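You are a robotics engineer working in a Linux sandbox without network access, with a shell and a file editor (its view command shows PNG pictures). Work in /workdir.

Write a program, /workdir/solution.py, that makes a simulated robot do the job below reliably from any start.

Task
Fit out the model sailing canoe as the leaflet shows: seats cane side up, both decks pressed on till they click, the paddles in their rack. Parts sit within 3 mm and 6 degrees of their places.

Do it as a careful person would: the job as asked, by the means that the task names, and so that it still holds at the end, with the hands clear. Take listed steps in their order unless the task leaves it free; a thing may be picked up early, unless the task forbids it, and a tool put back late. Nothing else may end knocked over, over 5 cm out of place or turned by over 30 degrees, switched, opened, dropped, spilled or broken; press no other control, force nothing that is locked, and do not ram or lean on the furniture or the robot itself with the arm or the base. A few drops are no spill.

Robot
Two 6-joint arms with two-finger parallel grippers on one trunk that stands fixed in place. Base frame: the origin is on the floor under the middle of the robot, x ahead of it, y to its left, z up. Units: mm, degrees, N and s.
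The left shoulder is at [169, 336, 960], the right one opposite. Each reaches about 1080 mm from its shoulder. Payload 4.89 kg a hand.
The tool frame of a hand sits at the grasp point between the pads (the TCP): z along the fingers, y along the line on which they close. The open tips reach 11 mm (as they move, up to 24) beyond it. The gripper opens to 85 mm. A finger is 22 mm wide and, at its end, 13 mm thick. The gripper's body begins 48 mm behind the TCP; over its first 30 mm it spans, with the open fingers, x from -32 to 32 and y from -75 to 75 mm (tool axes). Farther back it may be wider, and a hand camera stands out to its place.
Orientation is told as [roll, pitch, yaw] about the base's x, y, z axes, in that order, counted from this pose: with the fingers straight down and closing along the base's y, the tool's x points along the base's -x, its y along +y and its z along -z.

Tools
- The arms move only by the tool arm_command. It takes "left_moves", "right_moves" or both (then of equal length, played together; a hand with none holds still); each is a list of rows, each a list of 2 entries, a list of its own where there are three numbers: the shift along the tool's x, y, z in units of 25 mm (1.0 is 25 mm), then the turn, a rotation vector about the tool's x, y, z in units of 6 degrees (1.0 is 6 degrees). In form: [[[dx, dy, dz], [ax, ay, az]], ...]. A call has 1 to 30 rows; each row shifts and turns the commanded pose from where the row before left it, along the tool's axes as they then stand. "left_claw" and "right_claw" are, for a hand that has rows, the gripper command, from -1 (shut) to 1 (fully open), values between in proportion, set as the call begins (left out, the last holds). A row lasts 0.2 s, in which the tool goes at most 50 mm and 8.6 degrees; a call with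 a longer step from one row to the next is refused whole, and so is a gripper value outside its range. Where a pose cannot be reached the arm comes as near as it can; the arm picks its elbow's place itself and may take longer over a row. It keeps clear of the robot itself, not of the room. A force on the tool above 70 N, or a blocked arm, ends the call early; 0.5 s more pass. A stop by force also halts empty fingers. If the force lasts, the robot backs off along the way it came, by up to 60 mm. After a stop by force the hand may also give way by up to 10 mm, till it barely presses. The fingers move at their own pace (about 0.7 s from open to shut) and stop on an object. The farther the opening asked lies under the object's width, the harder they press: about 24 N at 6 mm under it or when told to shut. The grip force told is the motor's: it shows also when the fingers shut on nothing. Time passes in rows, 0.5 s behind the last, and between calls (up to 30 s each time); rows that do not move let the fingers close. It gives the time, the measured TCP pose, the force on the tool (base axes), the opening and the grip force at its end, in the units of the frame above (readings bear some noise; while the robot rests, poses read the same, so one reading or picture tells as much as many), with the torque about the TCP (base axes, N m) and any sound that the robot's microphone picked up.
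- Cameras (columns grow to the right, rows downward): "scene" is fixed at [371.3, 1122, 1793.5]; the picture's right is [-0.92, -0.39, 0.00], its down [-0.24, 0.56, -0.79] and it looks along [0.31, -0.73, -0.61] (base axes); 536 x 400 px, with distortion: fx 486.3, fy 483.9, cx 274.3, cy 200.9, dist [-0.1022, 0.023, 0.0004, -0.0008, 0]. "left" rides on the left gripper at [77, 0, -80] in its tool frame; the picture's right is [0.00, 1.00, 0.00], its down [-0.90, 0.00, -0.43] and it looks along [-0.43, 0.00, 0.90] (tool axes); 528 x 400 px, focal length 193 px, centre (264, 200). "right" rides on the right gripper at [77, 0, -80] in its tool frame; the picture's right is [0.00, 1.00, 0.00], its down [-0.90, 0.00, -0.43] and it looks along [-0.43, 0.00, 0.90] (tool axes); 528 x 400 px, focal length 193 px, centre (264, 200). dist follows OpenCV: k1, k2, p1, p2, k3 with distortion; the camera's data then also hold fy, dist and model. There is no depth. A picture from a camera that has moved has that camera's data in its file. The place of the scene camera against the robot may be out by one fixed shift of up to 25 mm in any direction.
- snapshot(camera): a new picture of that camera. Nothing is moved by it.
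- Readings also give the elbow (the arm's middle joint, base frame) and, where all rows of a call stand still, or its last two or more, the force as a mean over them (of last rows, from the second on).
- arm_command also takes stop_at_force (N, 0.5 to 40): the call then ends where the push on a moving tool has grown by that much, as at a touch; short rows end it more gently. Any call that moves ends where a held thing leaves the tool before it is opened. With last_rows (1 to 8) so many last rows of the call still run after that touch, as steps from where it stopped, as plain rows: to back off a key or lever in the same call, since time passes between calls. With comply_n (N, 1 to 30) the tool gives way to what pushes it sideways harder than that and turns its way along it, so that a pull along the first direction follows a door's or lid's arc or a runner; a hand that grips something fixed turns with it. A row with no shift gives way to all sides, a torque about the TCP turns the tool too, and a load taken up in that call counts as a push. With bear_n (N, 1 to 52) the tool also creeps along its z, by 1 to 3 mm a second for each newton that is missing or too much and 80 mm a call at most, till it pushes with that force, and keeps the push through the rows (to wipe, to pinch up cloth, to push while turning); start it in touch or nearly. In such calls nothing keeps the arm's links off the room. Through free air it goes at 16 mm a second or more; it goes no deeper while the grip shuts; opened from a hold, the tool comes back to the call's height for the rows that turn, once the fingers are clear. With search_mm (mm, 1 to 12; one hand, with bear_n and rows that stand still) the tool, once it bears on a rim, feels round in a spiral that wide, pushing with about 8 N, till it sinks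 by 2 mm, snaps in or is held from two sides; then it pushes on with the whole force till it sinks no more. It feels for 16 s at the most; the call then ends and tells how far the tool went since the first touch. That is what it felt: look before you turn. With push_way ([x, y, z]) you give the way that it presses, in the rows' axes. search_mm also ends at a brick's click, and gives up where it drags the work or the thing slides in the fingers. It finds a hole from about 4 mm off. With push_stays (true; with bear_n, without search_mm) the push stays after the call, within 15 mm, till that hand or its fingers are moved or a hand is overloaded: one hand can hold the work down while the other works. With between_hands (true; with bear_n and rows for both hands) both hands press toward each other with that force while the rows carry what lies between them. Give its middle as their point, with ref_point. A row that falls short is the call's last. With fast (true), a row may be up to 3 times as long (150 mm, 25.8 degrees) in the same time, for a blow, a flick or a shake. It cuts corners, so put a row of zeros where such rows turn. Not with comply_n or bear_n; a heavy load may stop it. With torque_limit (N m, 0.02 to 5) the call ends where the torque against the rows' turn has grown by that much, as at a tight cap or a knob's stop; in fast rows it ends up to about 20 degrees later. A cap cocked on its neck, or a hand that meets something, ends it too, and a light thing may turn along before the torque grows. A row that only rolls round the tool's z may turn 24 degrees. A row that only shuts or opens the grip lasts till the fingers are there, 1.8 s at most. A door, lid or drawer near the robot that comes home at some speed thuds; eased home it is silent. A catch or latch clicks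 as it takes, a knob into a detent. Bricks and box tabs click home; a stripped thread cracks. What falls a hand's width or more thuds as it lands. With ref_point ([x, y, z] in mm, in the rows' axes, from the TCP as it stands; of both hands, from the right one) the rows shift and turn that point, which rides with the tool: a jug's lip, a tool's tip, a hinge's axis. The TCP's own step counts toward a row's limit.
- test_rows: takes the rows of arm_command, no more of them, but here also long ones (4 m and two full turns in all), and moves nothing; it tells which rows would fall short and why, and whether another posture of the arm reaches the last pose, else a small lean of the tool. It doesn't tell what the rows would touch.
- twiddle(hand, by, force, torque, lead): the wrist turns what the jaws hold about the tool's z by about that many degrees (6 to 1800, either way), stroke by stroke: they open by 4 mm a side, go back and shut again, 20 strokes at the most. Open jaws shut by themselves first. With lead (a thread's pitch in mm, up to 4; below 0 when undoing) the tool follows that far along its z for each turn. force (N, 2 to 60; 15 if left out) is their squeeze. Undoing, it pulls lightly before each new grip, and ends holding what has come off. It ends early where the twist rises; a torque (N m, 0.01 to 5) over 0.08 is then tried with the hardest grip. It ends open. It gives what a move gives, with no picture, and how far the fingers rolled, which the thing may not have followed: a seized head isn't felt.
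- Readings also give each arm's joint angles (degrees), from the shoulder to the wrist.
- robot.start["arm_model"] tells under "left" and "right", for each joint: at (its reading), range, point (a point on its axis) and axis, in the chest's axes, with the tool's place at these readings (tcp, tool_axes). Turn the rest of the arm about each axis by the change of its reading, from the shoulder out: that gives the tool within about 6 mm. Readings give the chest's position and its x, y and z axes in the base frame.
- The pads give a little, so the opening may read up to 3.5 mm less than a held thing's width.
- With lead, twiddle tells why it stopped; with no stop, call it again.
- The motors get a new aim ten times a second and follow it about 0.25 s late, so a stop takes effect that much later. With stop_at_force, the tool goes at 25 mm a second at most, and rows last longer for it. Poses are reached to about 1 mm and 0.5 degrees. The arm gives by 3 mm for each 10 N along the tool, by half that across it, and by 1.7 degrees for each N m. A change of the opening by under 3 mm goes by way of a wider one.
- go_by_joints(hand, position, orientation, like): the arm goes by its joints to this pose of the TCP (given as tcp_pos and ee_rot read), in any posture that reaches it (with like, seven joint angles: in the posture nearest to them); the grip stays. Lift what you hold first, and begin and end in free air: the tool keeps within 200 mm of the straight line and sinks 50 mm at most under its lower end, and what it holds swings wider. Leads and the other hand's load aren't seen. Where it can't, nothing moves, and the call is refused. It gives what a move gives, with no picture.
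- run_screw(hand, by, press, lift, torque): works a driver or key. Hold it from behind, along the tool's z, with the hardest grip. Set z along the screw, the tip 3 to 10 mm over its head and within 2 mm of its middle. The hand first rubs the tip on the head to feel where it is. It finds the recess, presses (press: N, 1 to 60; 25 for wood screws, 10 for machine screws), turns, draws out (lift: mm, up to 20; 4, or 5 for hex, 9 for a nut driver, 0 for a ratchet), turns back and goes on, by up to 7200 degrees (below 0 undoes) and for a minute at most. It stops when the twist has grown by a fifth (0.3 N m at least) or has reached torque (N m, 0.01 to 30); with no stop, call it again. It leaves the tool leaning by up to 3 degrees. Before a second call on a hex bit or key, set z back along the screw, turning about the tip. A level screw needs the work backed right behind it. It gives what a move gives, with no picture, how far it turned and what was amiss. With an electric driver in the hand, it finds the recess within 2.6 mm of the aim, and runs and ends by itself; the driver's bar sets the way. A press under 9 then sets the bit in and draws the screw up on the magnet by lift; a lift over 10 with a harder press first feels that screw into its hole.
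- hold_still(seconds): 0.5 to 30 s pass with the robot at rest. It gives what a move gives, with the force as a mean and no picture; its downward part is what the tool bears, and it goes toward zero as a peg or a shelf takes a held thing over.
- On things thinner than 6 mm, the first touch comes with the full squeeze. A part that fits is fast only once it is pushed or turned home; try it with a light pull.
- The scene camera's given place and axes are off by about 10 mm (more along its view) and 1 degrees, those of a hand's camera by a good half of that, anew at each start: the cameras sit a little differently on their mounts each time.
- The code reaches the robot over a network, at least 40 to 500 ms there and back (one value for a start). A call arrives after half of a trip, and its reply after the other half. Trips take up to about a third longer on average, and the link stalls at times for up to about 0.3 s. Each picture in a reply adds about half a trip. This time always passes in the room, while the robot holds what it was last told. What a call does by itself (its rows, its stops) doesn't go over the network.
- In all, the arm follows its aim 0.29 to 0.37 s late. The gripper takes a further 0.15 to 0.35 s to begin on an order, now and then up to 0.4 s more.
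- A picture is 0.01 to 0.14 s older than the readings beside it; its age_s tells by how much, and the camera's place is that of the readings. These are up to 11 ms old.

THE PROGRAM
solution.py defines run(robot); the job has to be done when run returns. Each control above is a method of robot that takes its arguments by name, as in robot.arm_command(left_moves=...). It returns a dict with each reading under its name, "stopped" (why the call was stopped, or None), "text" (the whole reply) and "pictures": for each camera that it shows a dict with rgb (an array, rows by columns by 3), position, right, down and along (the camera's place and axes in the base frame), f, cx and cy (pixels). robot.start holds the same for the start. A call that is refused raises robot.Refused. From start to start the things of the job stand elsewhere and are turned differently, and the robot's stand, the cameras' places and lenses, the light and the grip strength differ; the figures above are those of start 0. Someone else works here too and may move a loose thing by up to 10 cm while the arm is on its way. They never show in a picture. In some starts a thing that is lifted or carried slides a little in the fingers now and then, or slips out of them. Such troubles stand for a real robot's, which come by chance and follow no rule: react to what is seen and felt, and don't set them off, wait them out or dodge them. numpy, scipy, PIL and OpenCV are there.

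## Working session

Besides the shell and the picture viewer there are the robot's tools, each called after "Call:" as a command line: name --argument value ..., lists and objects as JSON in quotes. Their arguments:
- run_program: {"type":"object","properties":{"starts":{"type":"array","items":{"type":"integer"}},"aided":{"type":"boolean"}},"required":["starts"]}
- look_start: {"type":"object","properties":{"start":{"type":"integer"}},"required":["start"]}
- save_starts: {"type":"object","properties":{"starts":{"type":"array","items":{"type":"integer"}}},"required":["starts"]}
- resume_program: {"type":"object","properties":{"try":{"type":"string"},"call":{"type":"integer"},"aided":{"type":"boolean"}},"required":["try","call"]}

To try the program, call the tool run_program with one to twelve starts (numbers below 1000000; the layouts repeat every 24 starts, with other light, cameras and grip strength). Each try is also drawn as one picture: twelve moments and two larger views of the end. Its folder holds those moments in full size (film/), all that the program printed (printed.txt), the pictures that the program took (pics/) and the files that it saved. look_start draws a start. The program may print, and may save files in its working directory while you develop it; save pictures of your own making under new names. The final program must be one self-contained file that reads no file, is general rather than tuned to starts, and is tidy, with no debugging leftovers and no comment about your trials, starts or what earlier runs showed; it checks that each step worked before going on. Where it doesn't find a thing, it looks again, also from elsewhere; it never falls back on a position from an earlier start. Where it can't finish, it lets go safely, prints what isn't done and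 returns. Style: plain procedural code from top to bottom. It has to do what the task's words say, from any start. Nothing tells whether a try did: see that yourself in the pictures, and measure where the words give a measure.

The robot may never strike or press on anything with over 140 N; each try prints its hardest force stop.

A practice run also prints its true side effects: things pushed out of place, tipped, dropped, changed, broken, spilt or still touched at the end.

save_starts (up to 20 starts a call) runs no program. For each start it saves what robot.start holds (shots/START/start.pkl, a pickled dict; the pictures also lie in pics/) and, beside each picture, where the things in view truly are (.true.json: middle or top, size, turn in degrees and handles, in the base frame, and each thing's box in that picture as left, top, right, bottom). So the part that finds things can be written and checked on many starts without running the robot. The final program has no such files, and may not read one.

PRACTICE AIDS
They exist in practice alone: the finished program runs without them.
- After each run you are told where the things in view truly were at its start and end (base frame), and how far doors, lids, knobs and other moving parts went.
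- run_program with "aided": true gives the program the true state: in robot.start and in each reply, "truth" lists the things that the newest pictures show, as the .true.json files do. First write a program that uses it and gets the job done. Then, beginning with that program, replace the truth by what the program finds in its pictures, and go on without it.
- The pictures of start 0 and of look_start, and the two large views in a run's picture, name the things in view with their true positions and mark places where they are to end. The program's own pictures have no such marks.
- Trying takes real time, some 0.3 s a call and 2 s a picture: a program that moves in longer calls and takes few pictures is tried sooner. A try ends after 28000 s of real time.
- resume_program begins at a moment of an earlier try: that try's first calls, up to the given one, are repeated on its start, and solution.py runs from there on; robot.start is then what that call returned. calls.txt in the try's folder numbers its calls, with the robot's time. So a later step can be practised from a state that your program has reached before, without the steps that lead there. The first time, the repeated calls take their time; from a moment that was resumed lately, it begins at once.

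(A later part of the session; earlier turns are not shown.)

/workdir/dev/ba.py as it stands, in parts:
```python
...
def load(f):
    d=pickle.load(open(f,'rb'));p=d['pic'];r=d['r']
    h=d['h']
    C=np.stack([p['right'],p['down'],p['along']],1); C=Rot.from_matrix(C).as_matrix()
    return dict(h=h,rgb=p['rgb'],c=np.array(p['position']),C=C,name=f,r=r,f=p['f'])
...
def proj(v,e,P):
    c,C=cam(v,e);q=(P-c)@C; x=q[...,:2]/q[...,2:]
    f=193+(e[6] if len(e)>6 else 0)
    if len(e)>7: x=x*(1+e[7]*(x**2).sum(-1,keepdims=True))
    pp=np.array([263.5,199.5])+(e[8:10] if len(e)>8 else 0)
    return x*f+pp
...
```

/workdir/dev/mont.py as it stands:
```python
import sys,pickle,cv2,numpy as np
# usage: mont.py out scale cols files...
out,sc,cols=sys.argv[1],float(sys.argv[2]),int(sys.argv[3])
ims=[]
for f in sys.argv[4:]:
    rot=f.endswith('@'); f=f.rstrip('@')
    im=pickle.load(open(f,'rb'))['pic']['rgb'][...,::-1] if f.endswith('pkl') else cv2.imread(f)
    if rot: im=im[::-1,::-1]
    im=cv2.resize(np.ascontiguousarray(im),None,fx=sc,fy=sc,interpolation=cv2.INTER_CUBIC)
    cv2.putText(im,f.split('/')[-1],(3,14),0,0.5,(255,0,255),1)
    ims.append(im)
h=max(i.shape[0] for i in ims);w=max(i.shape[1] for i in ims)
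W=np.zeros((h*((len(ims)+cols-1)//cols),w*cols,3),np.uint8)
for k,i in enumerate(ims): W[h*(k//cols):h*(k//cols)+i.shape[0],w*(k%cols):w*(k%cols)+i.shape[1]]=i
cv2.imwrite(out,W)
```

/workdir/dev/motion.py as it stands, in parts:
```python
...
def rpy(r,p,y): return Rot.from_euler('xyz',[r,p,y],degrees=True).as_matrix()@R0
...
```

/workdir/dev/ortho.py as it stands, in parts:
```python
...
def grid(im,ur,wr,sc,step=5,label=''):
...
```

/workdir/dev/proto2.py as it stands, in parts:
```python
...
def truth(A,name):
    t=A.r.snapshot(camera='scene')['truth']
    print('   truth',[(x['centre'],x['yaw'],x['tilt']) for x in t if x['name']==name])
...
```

View /tmp/a.png

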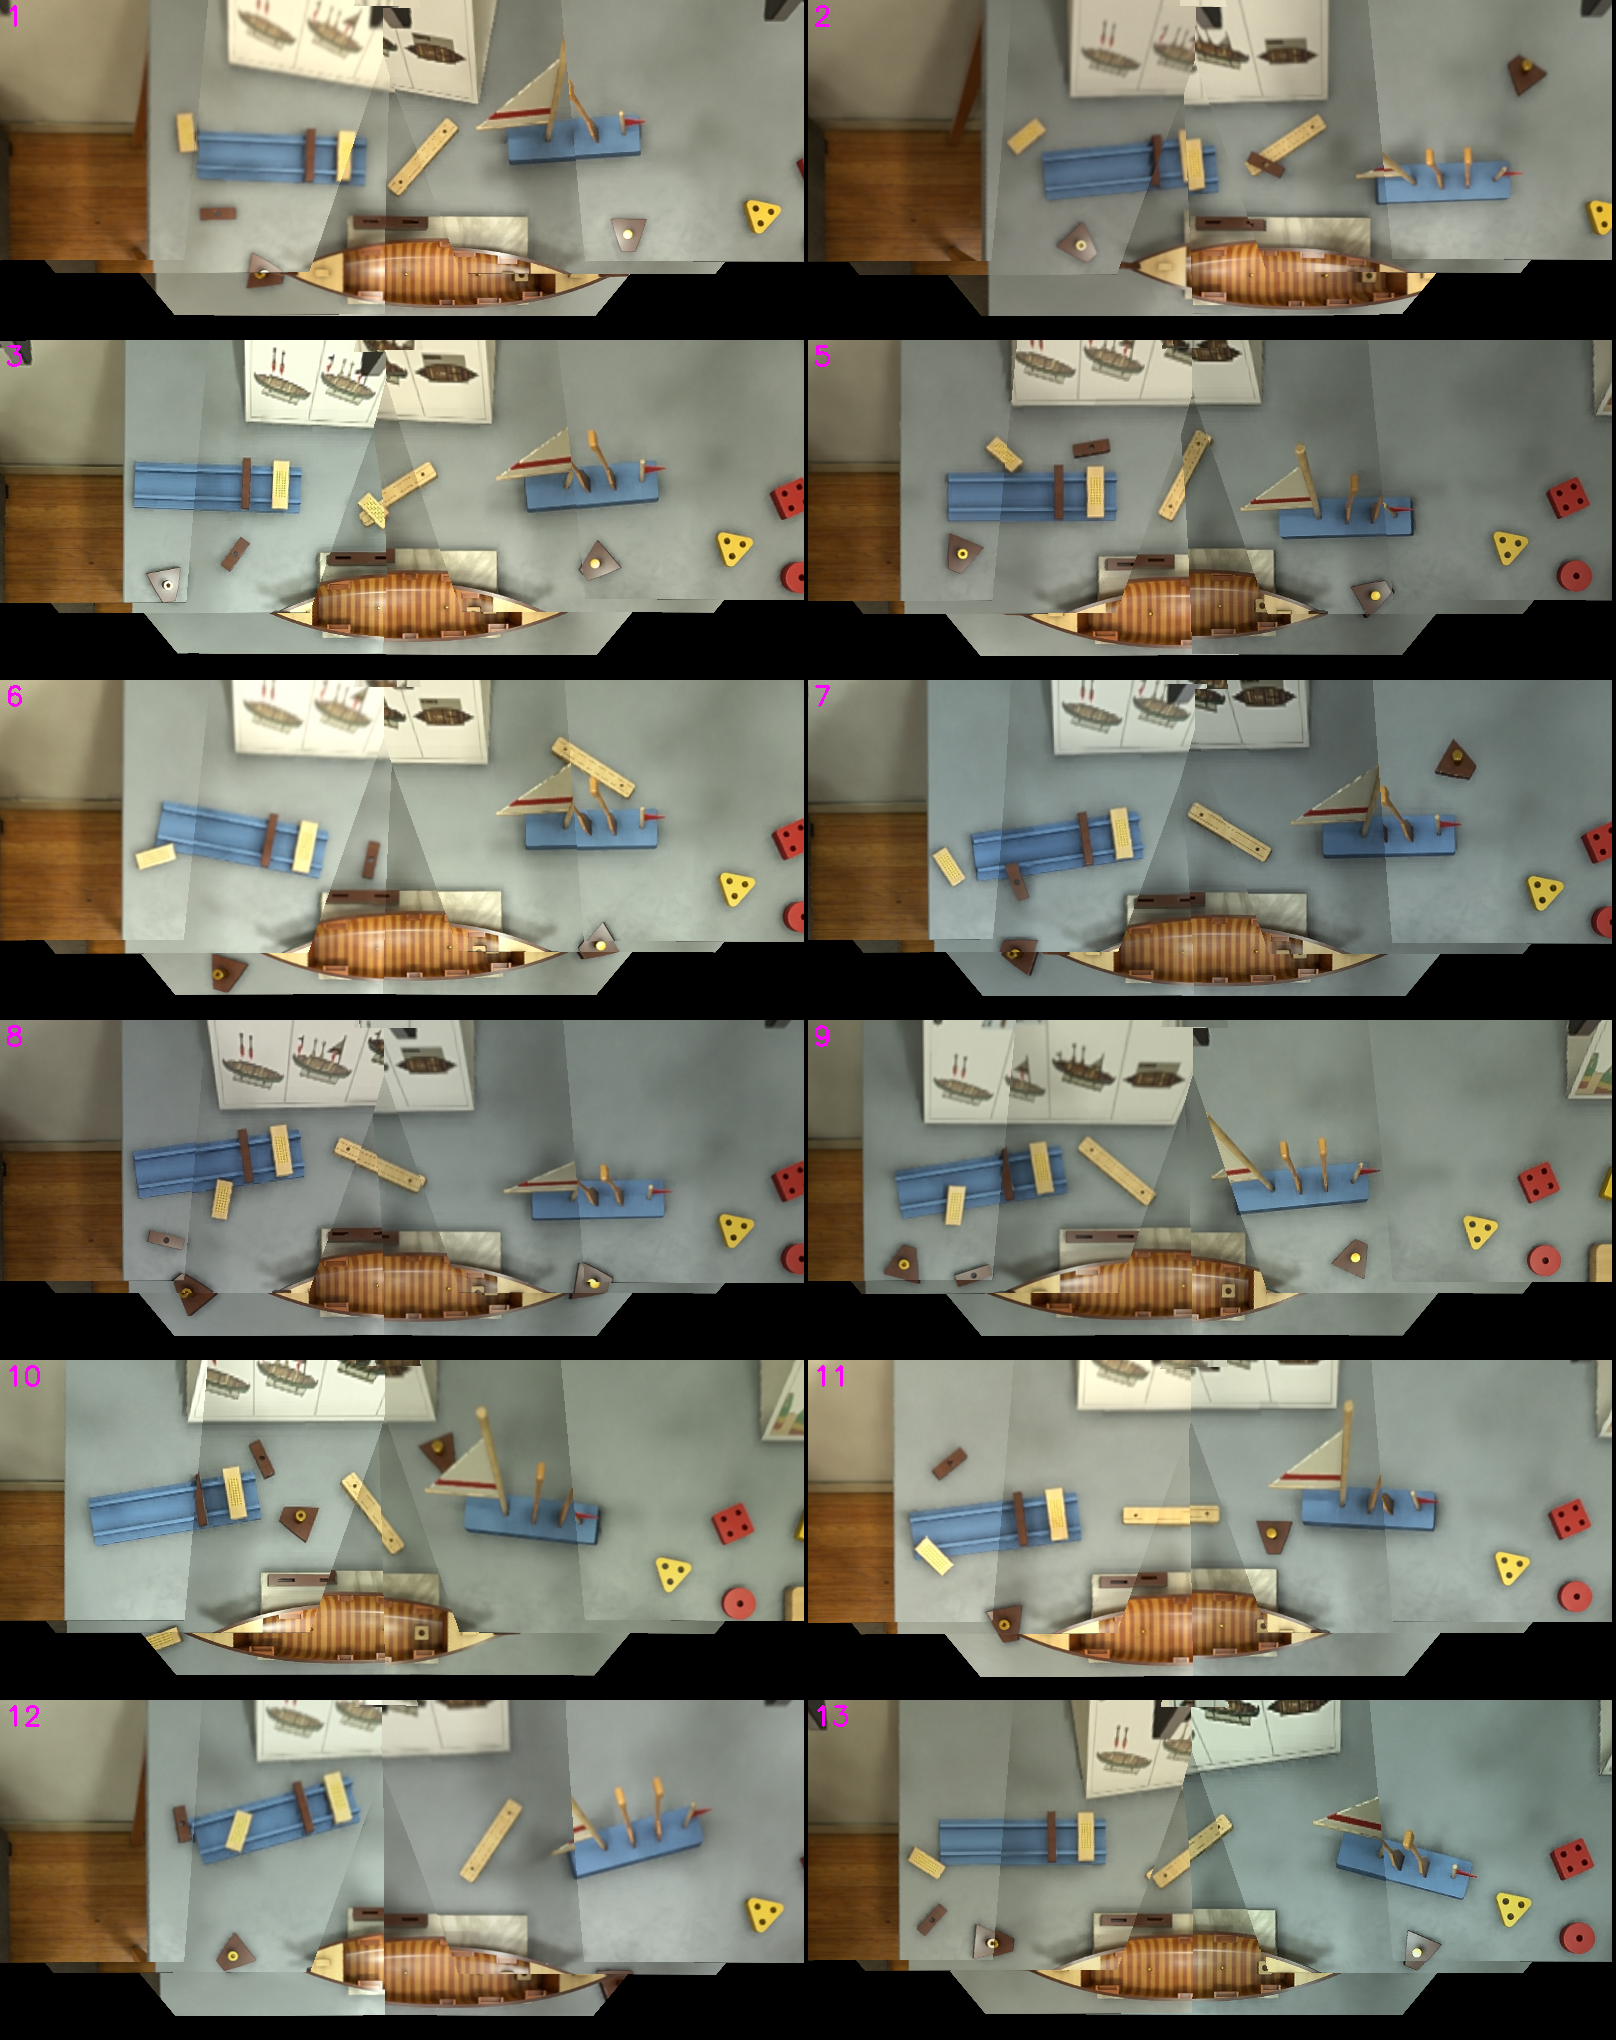

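View /tmp/b.png

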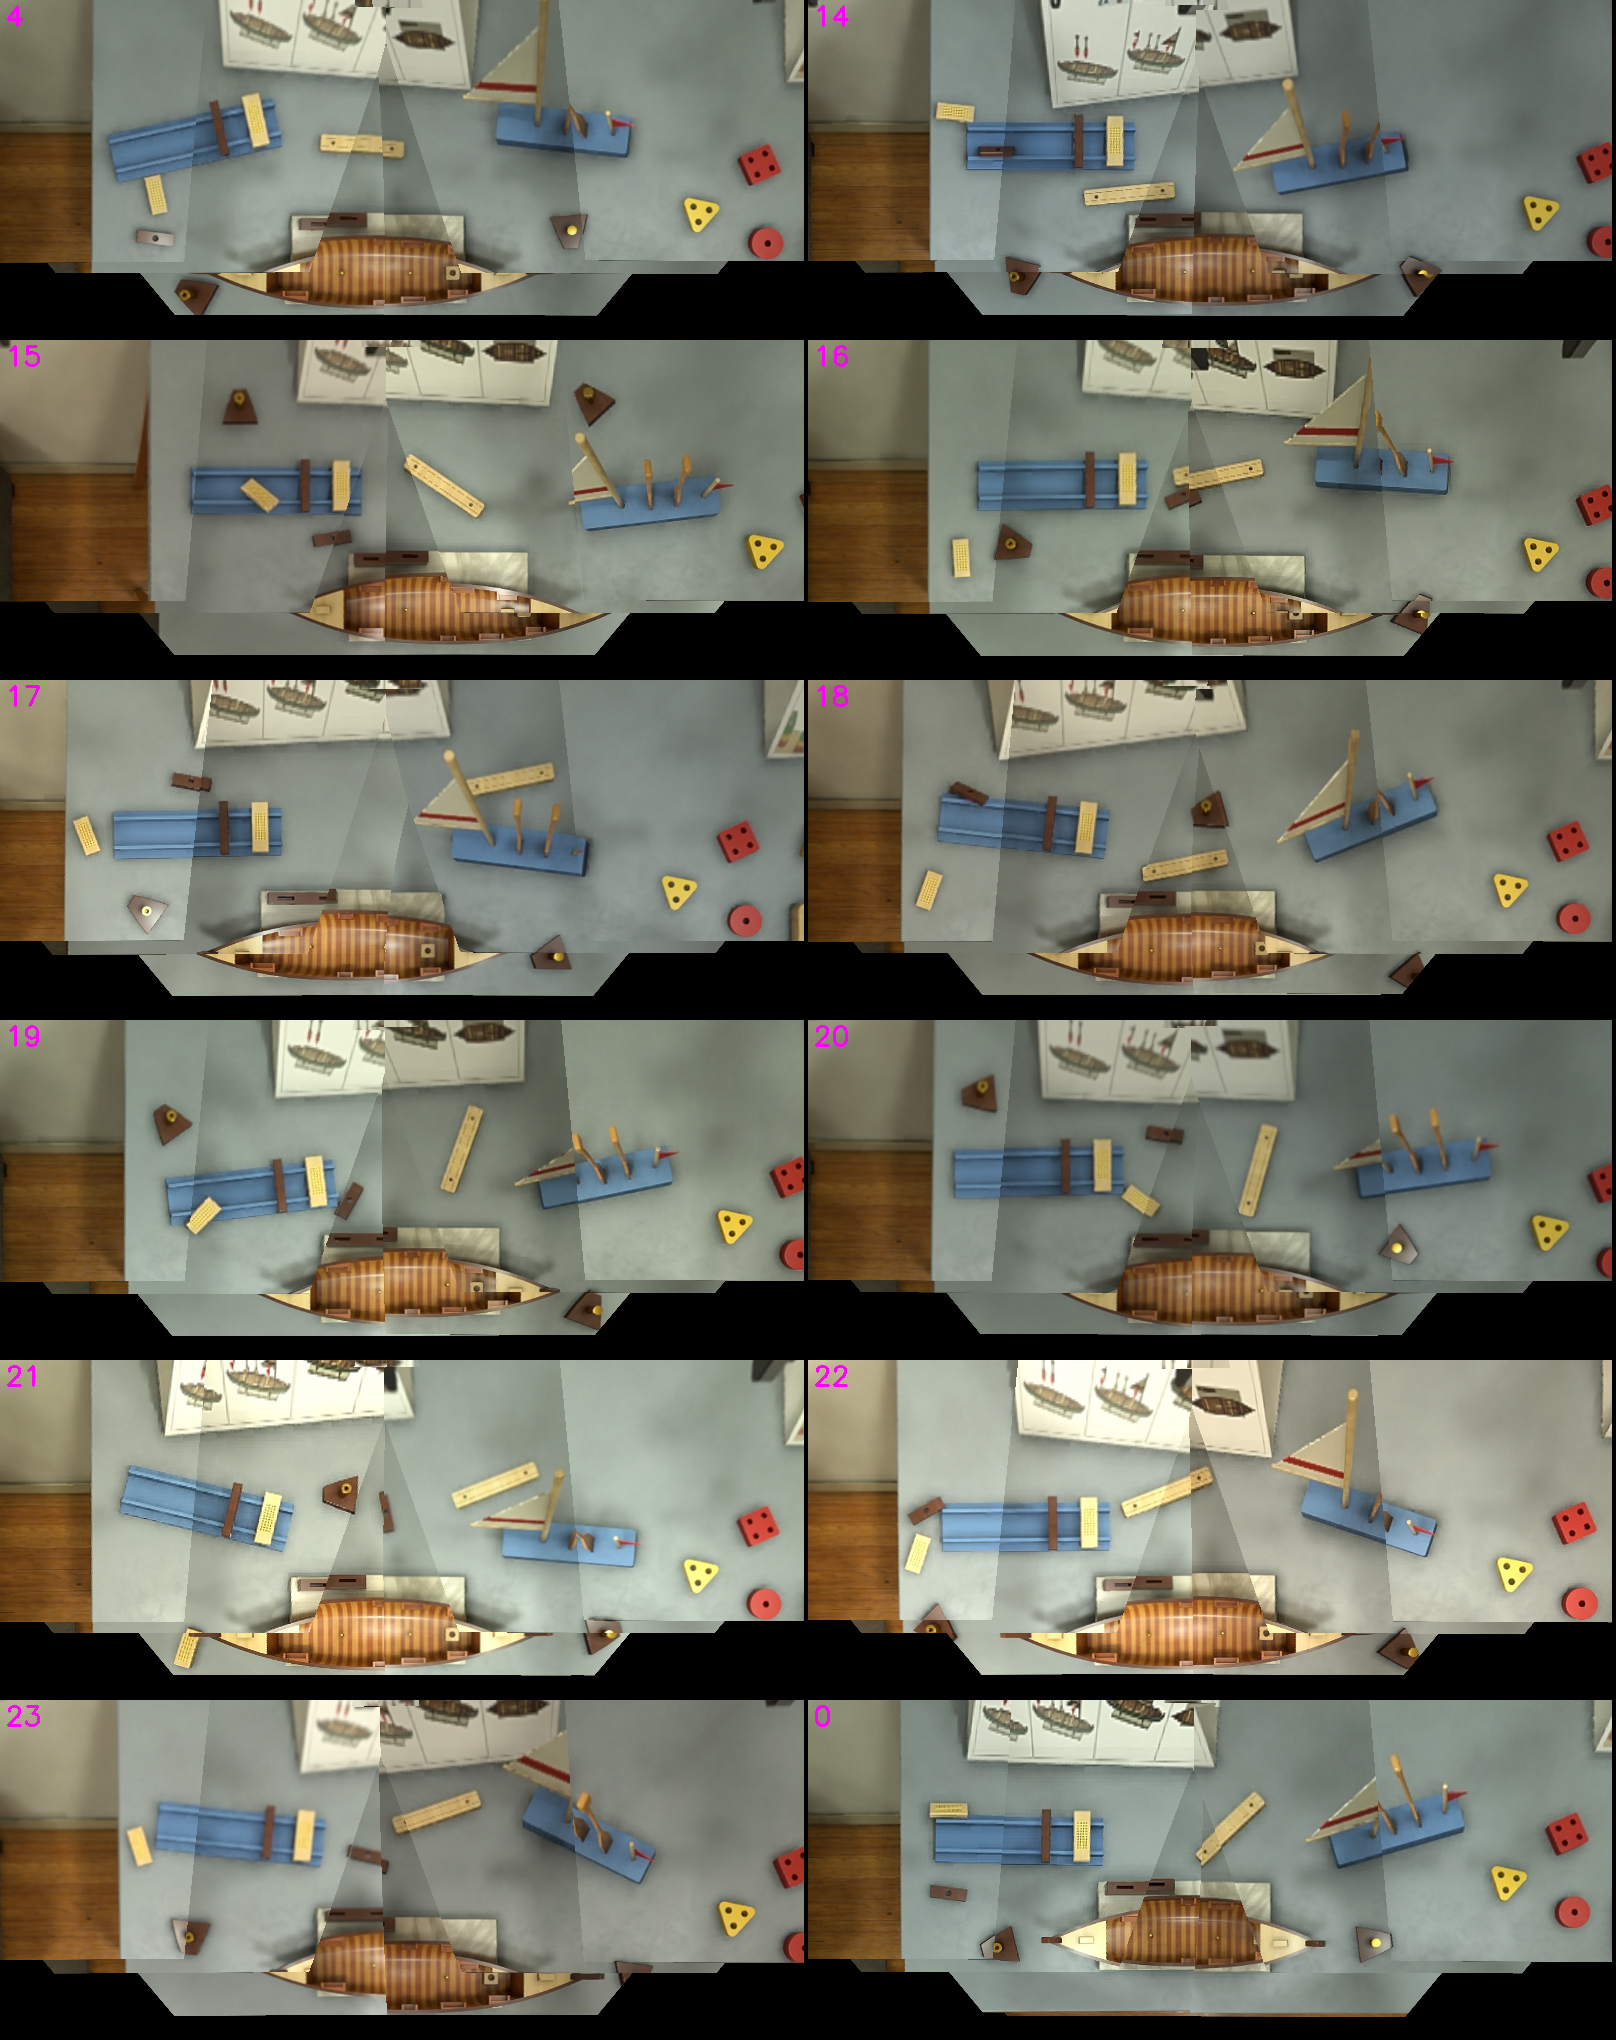

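```bash
cd /workdir && python3 - <<'EOF'
import sys; sys.path.insert(0,'dev')
from ba import *
np.set_printoptions(precision=2,suppress=True,linewidth=200)
for s in range(24):
    o=[]
    for f in ('sl2','sr2'):
        d=pickle.load(open('data/%d/%s.pkl'%(s,f),'rb'));p=d['pic'];r=d['r'];h=d['h']
        R=rpy(*r[h+'_ee_rot']);t=np.array(r[h+'_tcp_pos'])
        o.append('%s f%.1f c%.0f,%.0f %s %s %s'%(p['rgb'].shape[:2],p['f'],p['cx'],p['cy'],R.T@(np.array(p['position'])-t),R.T@p['along'],t))
    print(s,*o)
print(p.keys())
EOF
```

```text
0 (400, 528) f193.0 c264,200 [ 76.83  -0.36 -80.49] [-0.43  0.    0.9 ] [ 771.9   19.8 1028.7] (400, 528) f193.0 c264,200 [ 76.29  -0.16 -80.26] [-0.43  0.    0.9 ] [ 767.   -21.9 1030.6]
1 (400, 528) f193.0 c264,200 [ 76.85   0.34 -80.91] [-0.43 -0.    0.9 ] [ 770.1   20.2 1029.9] (400, 528) f193.0 c264,200 [ 77.43  -0.26 -80.27] [-0.43  0.    0.9 ] [ 769.8  -21.2 1029.3]
2 (400, 528) f193.0 c264,200 [ 77.14  -0.04 -80.72] [-0.43 -0.    0.9 ] [ 769.6   21.  1028.9] (400, 528) f193.0 c264,200 [ 76.48  -0.02 -80.77] [-0.43 -0.    0.9 ] [ 770.9  -18.6 1029.2]
3 (400, 528) f193.0 c264,200 [ 75.64  -0.05 -78.06] [-0.43 -0.    0.9 ] [ 771.7   20.1 1025.6] (400, 528) f193.0 c264,200 [ 76.61  -0.02 -80.22] [-0.43 -0.    0.9 ] [ 770.6  -22.1 1029.8]
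4 (400, 528) f193.0 c264,200 [ 76.74  -0.02 -80.56] [-0.43 -0.    0.9 ] [ 770.4   19.5 1030. ] (400, 528) f193.0 c264,200 [ 76.17  -0.5  -80.33] [-0.43  0.    0.9 ] [ 769.5  -20.2 1031.6]
5 (400, 528) f193.0 c264,200 [ 76.4    0.22 -80.69] [-0.43  0.    0.9 ] [ 769.6   23.7 1028.4] (400, 528) f193.0 c264,200 [ 77.09  -0.32 -80.32] [-0.43  0.    0.9 ] [ 771.7  -19.3 1029.8]
6 (400, 528) f193.0 c264,200 [ 76.83   0.04 -81.09] [-0.43 -0.    0.9 ] [ 771.1   21.7 1028.5] (400, 528) f193.0 c264,200 [ 77.27  -0.38 -80.42] [-0.43 -0.    0.9 ] [ 770.5  -19.8 1028.7]
7 (400, 528) f193.0 c264,200 [ 76.95   0.18 -80.42] [-0.43  0.    0.9 ] [ 768.2   18.7 1031.3] (400, 528) f193.0 c264,200 [ 77.09  -0.32 -80.36] [-0.43  0.    0.9 ] [ 769.5  -21.6 1032.5]
8 (400, 528) f193.0 c264,200 [ 76.65   0.12 -80.91] [-0.43 -0.    0.9 ] [ 768.8   21.7 1027.6] (400, 528) f193.0 c264,200 [ 76.97  -0.8  -80.36] [-0.43  0.    0.9 ] [ 769.4  -20.2 1030.6]
9 (400, 528) f193.0 c264,200 [ 76.91   0.24 -80.61] [-0.43  0.    0.9 ] [ 768.8   20.2 1029.3] (400, 528) f193.0 c264,200 [ 76.91   0.2  -81.16] [-0.43  0.    0.9 ] [ 769.3  -19.8 1029.6]
10 (400, 528) f193.0 c264,200 [ 77.04   0.48 -80.95] [-0.43 -0.    0.9 ] [ 769.3   19.2 1028.9] (400, 528) f193.0 c264,200 [ 77.05  -0.12 -80.44] [-0.43 -0.    0.9 ] [ 769.9  -19.7 1029.8]
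11 (400, 528) f193.0 c264,200 [ 76.82   0.   -80.76] [-0.43 -0.    0.9 ] [ 768.6   20.7 1029.5] (400, 528) f193.0 c264,200 [ 76.49   0.04 -80.34] [-0.43 -0.    0.9 ] [ 769.   -20.8 1030. ]
12 (400, 528) f193.0 c264,200 [ 76.5    0.3  -80.75] [-0.43 -0.    0.9 ] [ 769.1   17.3 1028.2] (400, 528) f193.0 c264,200 [ 77.16   0.08 -80.07] [-0.43 -0.    0.9 ] [ 769.8  -17.5 1029. ]
13 (400, 528) f193.0 c264,200 [ 76.33  -0.15 -76.65] [-0.43  0.    0.9 ] [ 770.5   19.2 1030.3] (400, 528) f193.0 c264,200 [ 77.19  -0.02 -80.34] [-0.43  0.    0.9 ] [ 771.1  -20.8 1029.8]
14 (400, 528) f193.0 c264,200 [ 76.96  -0.52 -80.5 ] [-0.43  0.    0.9 ] [ 770.8   20.6 1029.9] (400, 528) f193.0 c264,200 [ 76.51  -0.36 -80.24] [-0.43  0.    0.9 ] [ 769.3  -19.8 1029.5]
15 (400, 528) f193.0 c264,200 [ 76.38  -0.28 -80.79] [-0.43  0.    0.9 ] [ 769.9   19.6 1028.9] (400, 528) f193.0 c264,200 [ 76.54   0.1  -80.47] [-0.43  0.    0.9 ] [ 770.   -21.  1028.8]
16 (400, 528) f193.0 c264,200 [ 76.93  -0.1  -80.6 ] [-0.43 -0.    0.9 ] [ 769.1   21.9 1029.6] (400, 528) f193.0 c264,200 [ 76.57  -0.38 -79.91] [-0.43 -0.    0.9 ] [ 769.5  -17.8 1029.9]
17 (400, 528) f193.0 c264,200 [ 76.56   0.2  -80.46] [-0.43 -0.    0.9 ] [ 770.4   20.4 1031.6] (400, 528) f193.0 c264,200 [ 77.11  -0.   -80.23] [-0.43  0.    0.9 ] [ 769.2  -19.9 1026.7]
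18 (400, 528) f193.0 c264,200 [ 76.88  -0.12 -80.46] [-0.43 -0.    0.9 ] [ 770.8   20.4 1030.4] (400, 528) f193.0 c264,200 [ 76.63  -0.06 -80.12] [-0.43  0.    0.9 ] [ 772.2  -20.  1028.3]
19 (400, 528) f193.0 c264,200 [ 76.82  -0.6  -80.72] [-0.43 -0.    0.9 ] [ 769.8   20.3 1029.9] (400, 528) f193.0 c264,200 [ 76.45   0.14 -79.94] [-0.43 -0.    0.9 ] [ 770.8  -19.6 1030. ]
20 (400, 528) f193.0 c264,200 [ 77.     0.16 -80.26] [-0.43 -0.    0.9 ] [ 770.1   21.2 1030.5] (400, 528) f193.0 c264,200 [ 76.58  -0.52 -80.28] [-0.43  0.    0.9 ] [ 769.9  -19.1 1028.8]
21 (400, 528) f193.0 c264,200 [ 76.6   -0.16 -80.22] [-0.43 -0.    0.9 ] [ 769.    20.  1030.2] (400, 528) f193.0 c264,200 [ 76.98   0.44 -80.36] [-0.43  0.    0.9 ] [ 770.2  -19.7 1029.5]
22 (400, 528) f193.0 c264,200 [ 77.96   0.34 -79.59] [-0.43 -0.    0.9 ] [ 771.6   20.2 1029.9] (400, 528) f193.0 c264,200 [ 77.33  -0.06 -80.21] [-0.43  0.    0.9 ] [ 771.3  -22.  1029.4]
23 (400, 528) f193.0 c264,200 [ 76.7   -0.08 -80.16] [-0.43  0.    0.9 ] [ 768.9   19.1 1031.2] (400, 528) f193.0 c264,200 [ 76.89   0.34 -79.91] [-0.43  0.    0.9 ] [ 770.4  -23.4 1030.6]
dict_keys(['position', 'right', 'down', 'along', 'f', 'cx', 'cy', 'age_s', 'rgb'])
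```

```bash
cd /workdir && python3 dev/mont.py /tmp/a.png 1 3 data/0/sl2.pkl data/4/sl2.pkl data/14/sl2.pkl data/0/sr2.pkl data/4/sr2.pkl data/14/sr2.pkl; python3 - <<'EOF'
import sys; sys.path.insert(0,'/workdir/dev')
from ba import *
np.set_printoptions(precision=3,suppress=True,linewidth=200)
for s in (0,4,14):
    d=pickle.load(open('data/%d/sl2.pkl'%s,'rb'));p=d['pic']
    print({k:v for k,v in p.items() if k!='rgb'}, d['r']['left_ee_rot'])
    print([ (t['name'],t['centre']) for t in d['truth'] if 'hull' in t['name']])
EOF
```

```text
{'position': array([ 679.9,   19.6, 1091.3]), 'right': array([ 0.,  1., -0.]), 'down': array([0.792, 0.   , 0.61 ]), 'along': array([ 0.61 , -0.   , -0.792]), 'f': 193.0, 'cx': 264.0, 'cy': 200.0, 'age_s': 0.034} [0.0, -12.1, -0.1]
[('canoe hull', [772.0, 10.0, 789.0])]
{'position': array([ 678.7,   19.3, 1093. ]), 'right': array([-0.003,  1.   , -0.002]), 'down': array([0.794, 0.004, 0.608]), 'along': array([ 0.608,  0.   , -0.794]), 'f': 193.0, 'cx': 264.0, 'cy': 200.0, 'age_s': 0.082} [-0.1, -11.9, 0.2]
[('canoe hull', [722.0, 10.0, 789.0])]
{'position': array([ 678.9,   19.9, 1092.8]), 'right': array([-0.003,  1.   , -0.002]), 'down': array([0.795, 0.004, 0.607]), 'along': array([ 0.607,  0.001, -0.795]), 'f': 193.0, 'cx': 264.0, 'cy': 200.0, 'age_s': 0.114} [-0.1, -11.9, 0.2]
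[('canoe hull', [722.0, -40.0, 789.0])]
```

View /tmp/a.png

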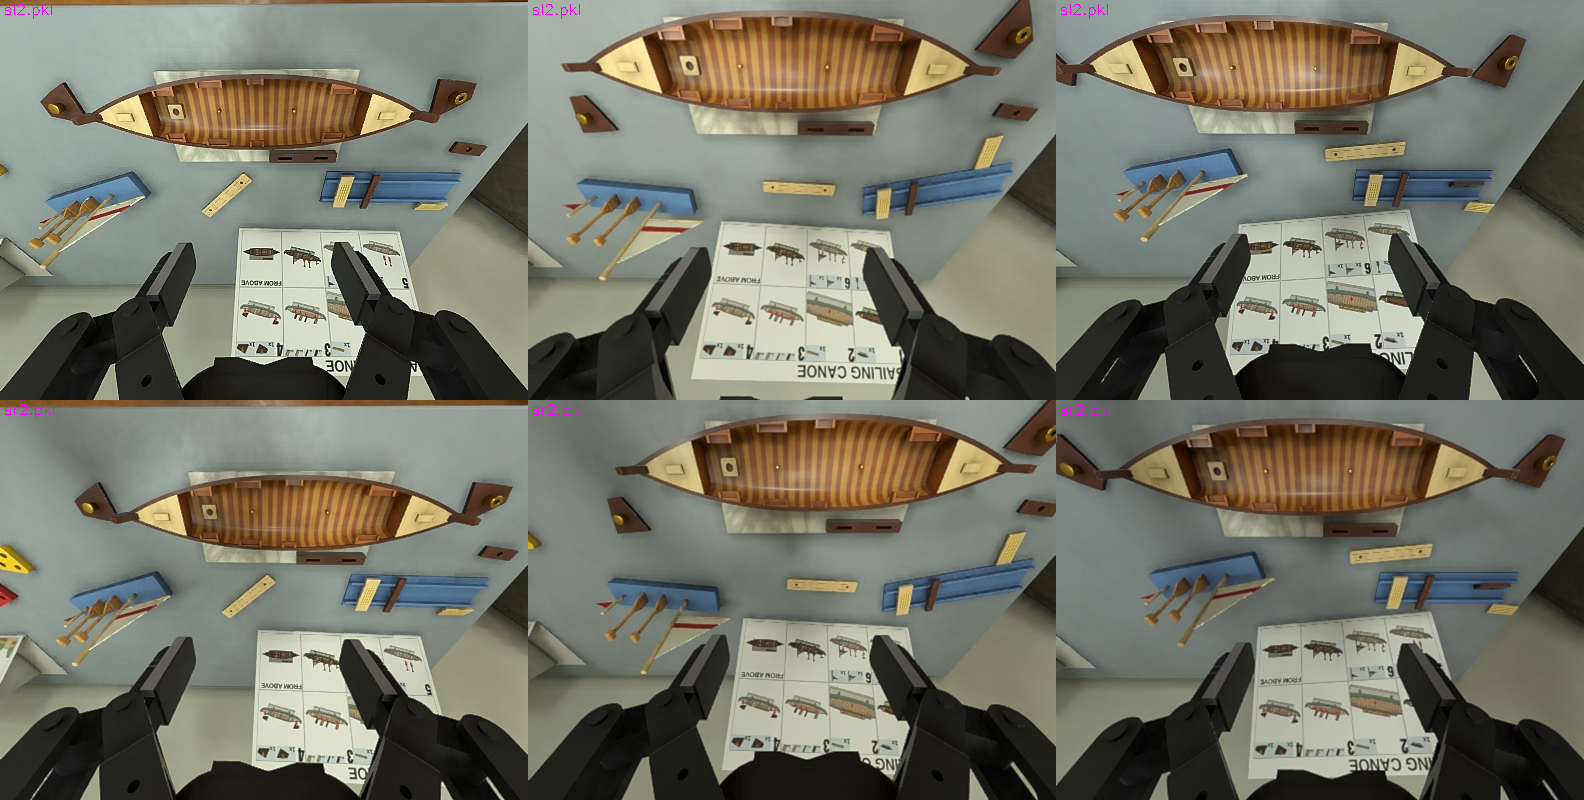

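```bash
cd /workdir && python3 - <<'EOF'
import sys; sys.path.insert(0,'dev')
from ba import *
np.set_printoptions(precision=2,suppress=True,linewidth=200)
print([tuple(int(a) for a in pickle.load(open('data/%d/truth.pk'%s,'rb'))['canoe hull']['centre']) for s in range(24)])
print(pickle.load(open('data/3/truth.pk','rb'))['short seat'])
A=[]
for s in range(24):
  for h in 'lr':
    X=[];Y=[];o=[];an=[]
    for i in range(5):
        d=pickle.load(open('data/%d/c%s%d.pkl'%(s,h,i),'rb'));p=d['pic'];r=d['r'];hh=d['h']
        R=rpy(*r[hh+'_ee_rot']);t=np.array(r[hh+'_tcp_pos'])
        C=np.stack([p['right'],p['down'],p['along']],1)
        X.append(np.hstack([R,np.eye(3)]));Y.append(np.array(p['position'])-t);o.append(R.T@Y[-1])
        an.append(Rot.from_matrix(R.T@C@CAMR.T).as_rotvec(degrees=True))
    X=np.vstack(X);Y=np.hstack(Y)
    x=np.linalg.lstsq(X,Y,rcond=None)[0]
    A.append(np.r_[np.mean(o,0),np.mean(an,0)])
    if s<5: print(s,h,'tool-only',np.mean(o,0),np.std(o,0),'joint',x,np.std(X@x-Y).round(2),np.mean(an,0),np.std(an,0))
print(np.mean(A,0),np.std(A,0))
EOF
```

```text
[(772, 10, 789), (722, -90, 789), (722, -140, 789), (722, -40, 789), (722, 10, 789), (722, 10, 789), (722, -40, 789), (722, -40, 789), (722, -40, 789), (722, 60, 789), (722, 60, 789), (722, 10, 789), (722, -90, 789), (722, 10, 789), (722, -40, 789), (722, -90, 789), (722, -40, 789), (722, 60, 789), (722, 10, 789), (722, -40, 789), (722, -40, 789), (722, 10, 789), (722, 10, 789), (722, -40, 789)]
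{'name': 'short seat', 'centre': [867.0, 20.0, 753.0], 'size': [26.0, 63.0, 8.0], 'yaw': -47.0, 'tilt': 0, 'foot_top_z': [749.0, 757.0]}
0 l tool-only [ 76.98   0.1  -80.51] [0.19 0.09 0.12] joint [ 77.13   0.08 -79.8    0.05   0.04   0.75] 0.09 [ 0.    0.02 -0.05] [0.03 0.02 0.05]
0 r tool-only [ 76.87   0.04 -80.06] [0.14 0.33 0.15] joint [ 76.91  -0.02 -80.09   0.18   0.25   0.01] 0.15 [-0.01 -0.   -0.06] [0.03 0.03 0.02]
1 l tool-only [ 76.85   0.09 -80.58] [0.08 0.21 0.1 ] joint [ 76.97   0.05 -79.96   0.03   0.18   0.63] 0.08 [ 0.02 -0.    0.02] [0.03 0.02 0.03]
1 r tool-only [ 76.9   -0.03 -80.3 ] [0.26 0.35 0.12] joint [ 76.96   0.03 -79.56  -0.35  -0.27   0.71] 0.13 [0.02 0.01 0.02] [0.01 0.03 0.02]
2 l tool-only [ 76.85  -0.12 -80.72] [0.25 0.3  0.1 ] joint [ 77.04  -0.15 -79.39  -0.29   0.15   1.34] 0.12 [-0.02  0.04  0.01] [0.03 0.01 0.03]
2 r tool-only [ 76.87   0.04 -80.35] [0.34 0.17 0.1 ] joint [ 77.01   0.07 -79.94   0.3   -0.13   0.44] 0.11 [0.03 0.03 0.05] [0.04 0.02 0.04]
3 l tool-only [ 75.47  -0.1  -77.93] [0.15 0.16 0.11] joint [ 75.5   -0.06 -77.76  -0.03  -0.18   0.19] 0.08 [0.02 0.02 0.02] [0.06 0.07 0.01]
3 r tool-only [ 76.87   0.05 -80.24] [0.33 0.14 0.14] joint [ 76.99   0.02 -79.92   0.25   0.16   0.37] 0.11 [0.02 0.04 0.05] [0.07 0.06 0.04]
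4 l tool-only [ 76.83  -0.13 -80.59] [0.24 0.11 0.22] joint [ 76.81  -0.1  -80.57  -0.14  -0.13   0.02] 0.16 [-0.01 -0.01 -0.02] [0.04 0.03 0.01]
4 r tool-only [ 76.77  -0.14 -80.23] [0.44 0.26 0.16] joint [ 76.9   -0.06 -80.03   0.43  -0.3    0.23] 0.1 [-0.   -0.01  0.01] [0.04 0.04 0.03]
[ 76.82   0.   -80.25   0.     0.02   0.  ] [0.29 0.09 0.62 0.02 0.02 0.05]
```

```bash
cd /workdir && cat dev/h1.py dev/h2.py | head -40; ls runs/006_start4 | head -70 | tr '\n' ' '
```

```text
from ortho import *
V=[load(f) for f in sorted(glob.glob('/workdir/runs/006_start4/h*.pkl'))];E=pickle.load(open('/workdir/dev/E4.pkl','rb'));GM=gmask(V)
O=[700,10,0]
from ortho import *
V0=[load(f) for f in sorted(glob.glob('/workdir/runs/006_start4/h*.pkl'))]
V=V0+[load(f) for f in sorted(glob.glob('/workdir/runs/007_start4/*.pkl'))];E=pickle.load(open('/workdir/dev/E4.pkl','rb'));GM=gmask(V0)
def ax(yaw): a=np.radians(yaw);return np.array([np.cos(a),np.sin(a),0]),np.array([-np.sin(a),np.cos(a),0])
calls.txt film film.png h00.pkl h01.pkl h02.pkl h03.pkl h04.pkl h05.pkl h06.pkl h07.pkl h08.pkl h09.pkl h10.pkl h11.pkl h12.pkl h13.pkl h14.pkl h15.pkl h16.pkl h17.pkl h18.pkl h19.pkl h20.pkl h21.pkl h22.pkl h23.pkl h24.pkl h25.pkl h26.pkl h27.pkl h28.pkl h29.pkl h30.pkl h31.pkl h32.pkl h33.pkl h34.pkl h35.pkl h36.pkl h37.pkl h38.pkl h39.pkl h40.pkl h41.pkl h42.pkl h43.pkl h44.pkl h45.pkl h46.pkl h47.pkl pics printed.txt solution.py 
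```

```bash
cd /workdir/dev && cat > h3.py <<'EOF'
from h1 import *
O=np.array([698,10,814.6]);sc=6
def mosaic(z,ur,wr):
    us=np.arange(ur[0],ur[1],1/sc)+.5/sc;ws=np.arange(wr[0],wr[1],1/sc)+.5/sc
    P=np.stack(np.broadcast_arrays(O[0]+ws[:,None],O[1]+us[None,:],z),-1)
    acc=np.zeros(P.shape);W=np.zeros(P.shape[:2])
    for v in V:
        c,C=cam(v,E[v['h']]);uv=proj(v,E[v['h']],P).astype(np.float32)
        ok=cv2.remap(GM[v['h']],uv[...,0],uv[...,1],cv2.INTER_NEAREST)*((P-c)@C[:,2]>20)
        d=c-P;n=np.linalg.norm(d,axis=-1);w=ok*(d[...,2]/n)**20/((P-c)@C[:,2]).clip(20)**3
        acc+=w[...,None]*cv2.remap(v['rgb'],uv[...,0],uv[...,1],cv2.INTER_CUBIC);W+=w
    return grid(acc/W[...,None].clip(1e-30),ur,wr,sc)
a=mosaic(814.6,(-250,10),(-55,55));b=mosaic(814.6,(-10,250),(-55,55))
cv2.imwrite('/tmp/a.png',np.vstack([a,b]))
EOF
python3 h3.py
```

```text
(no output)
```

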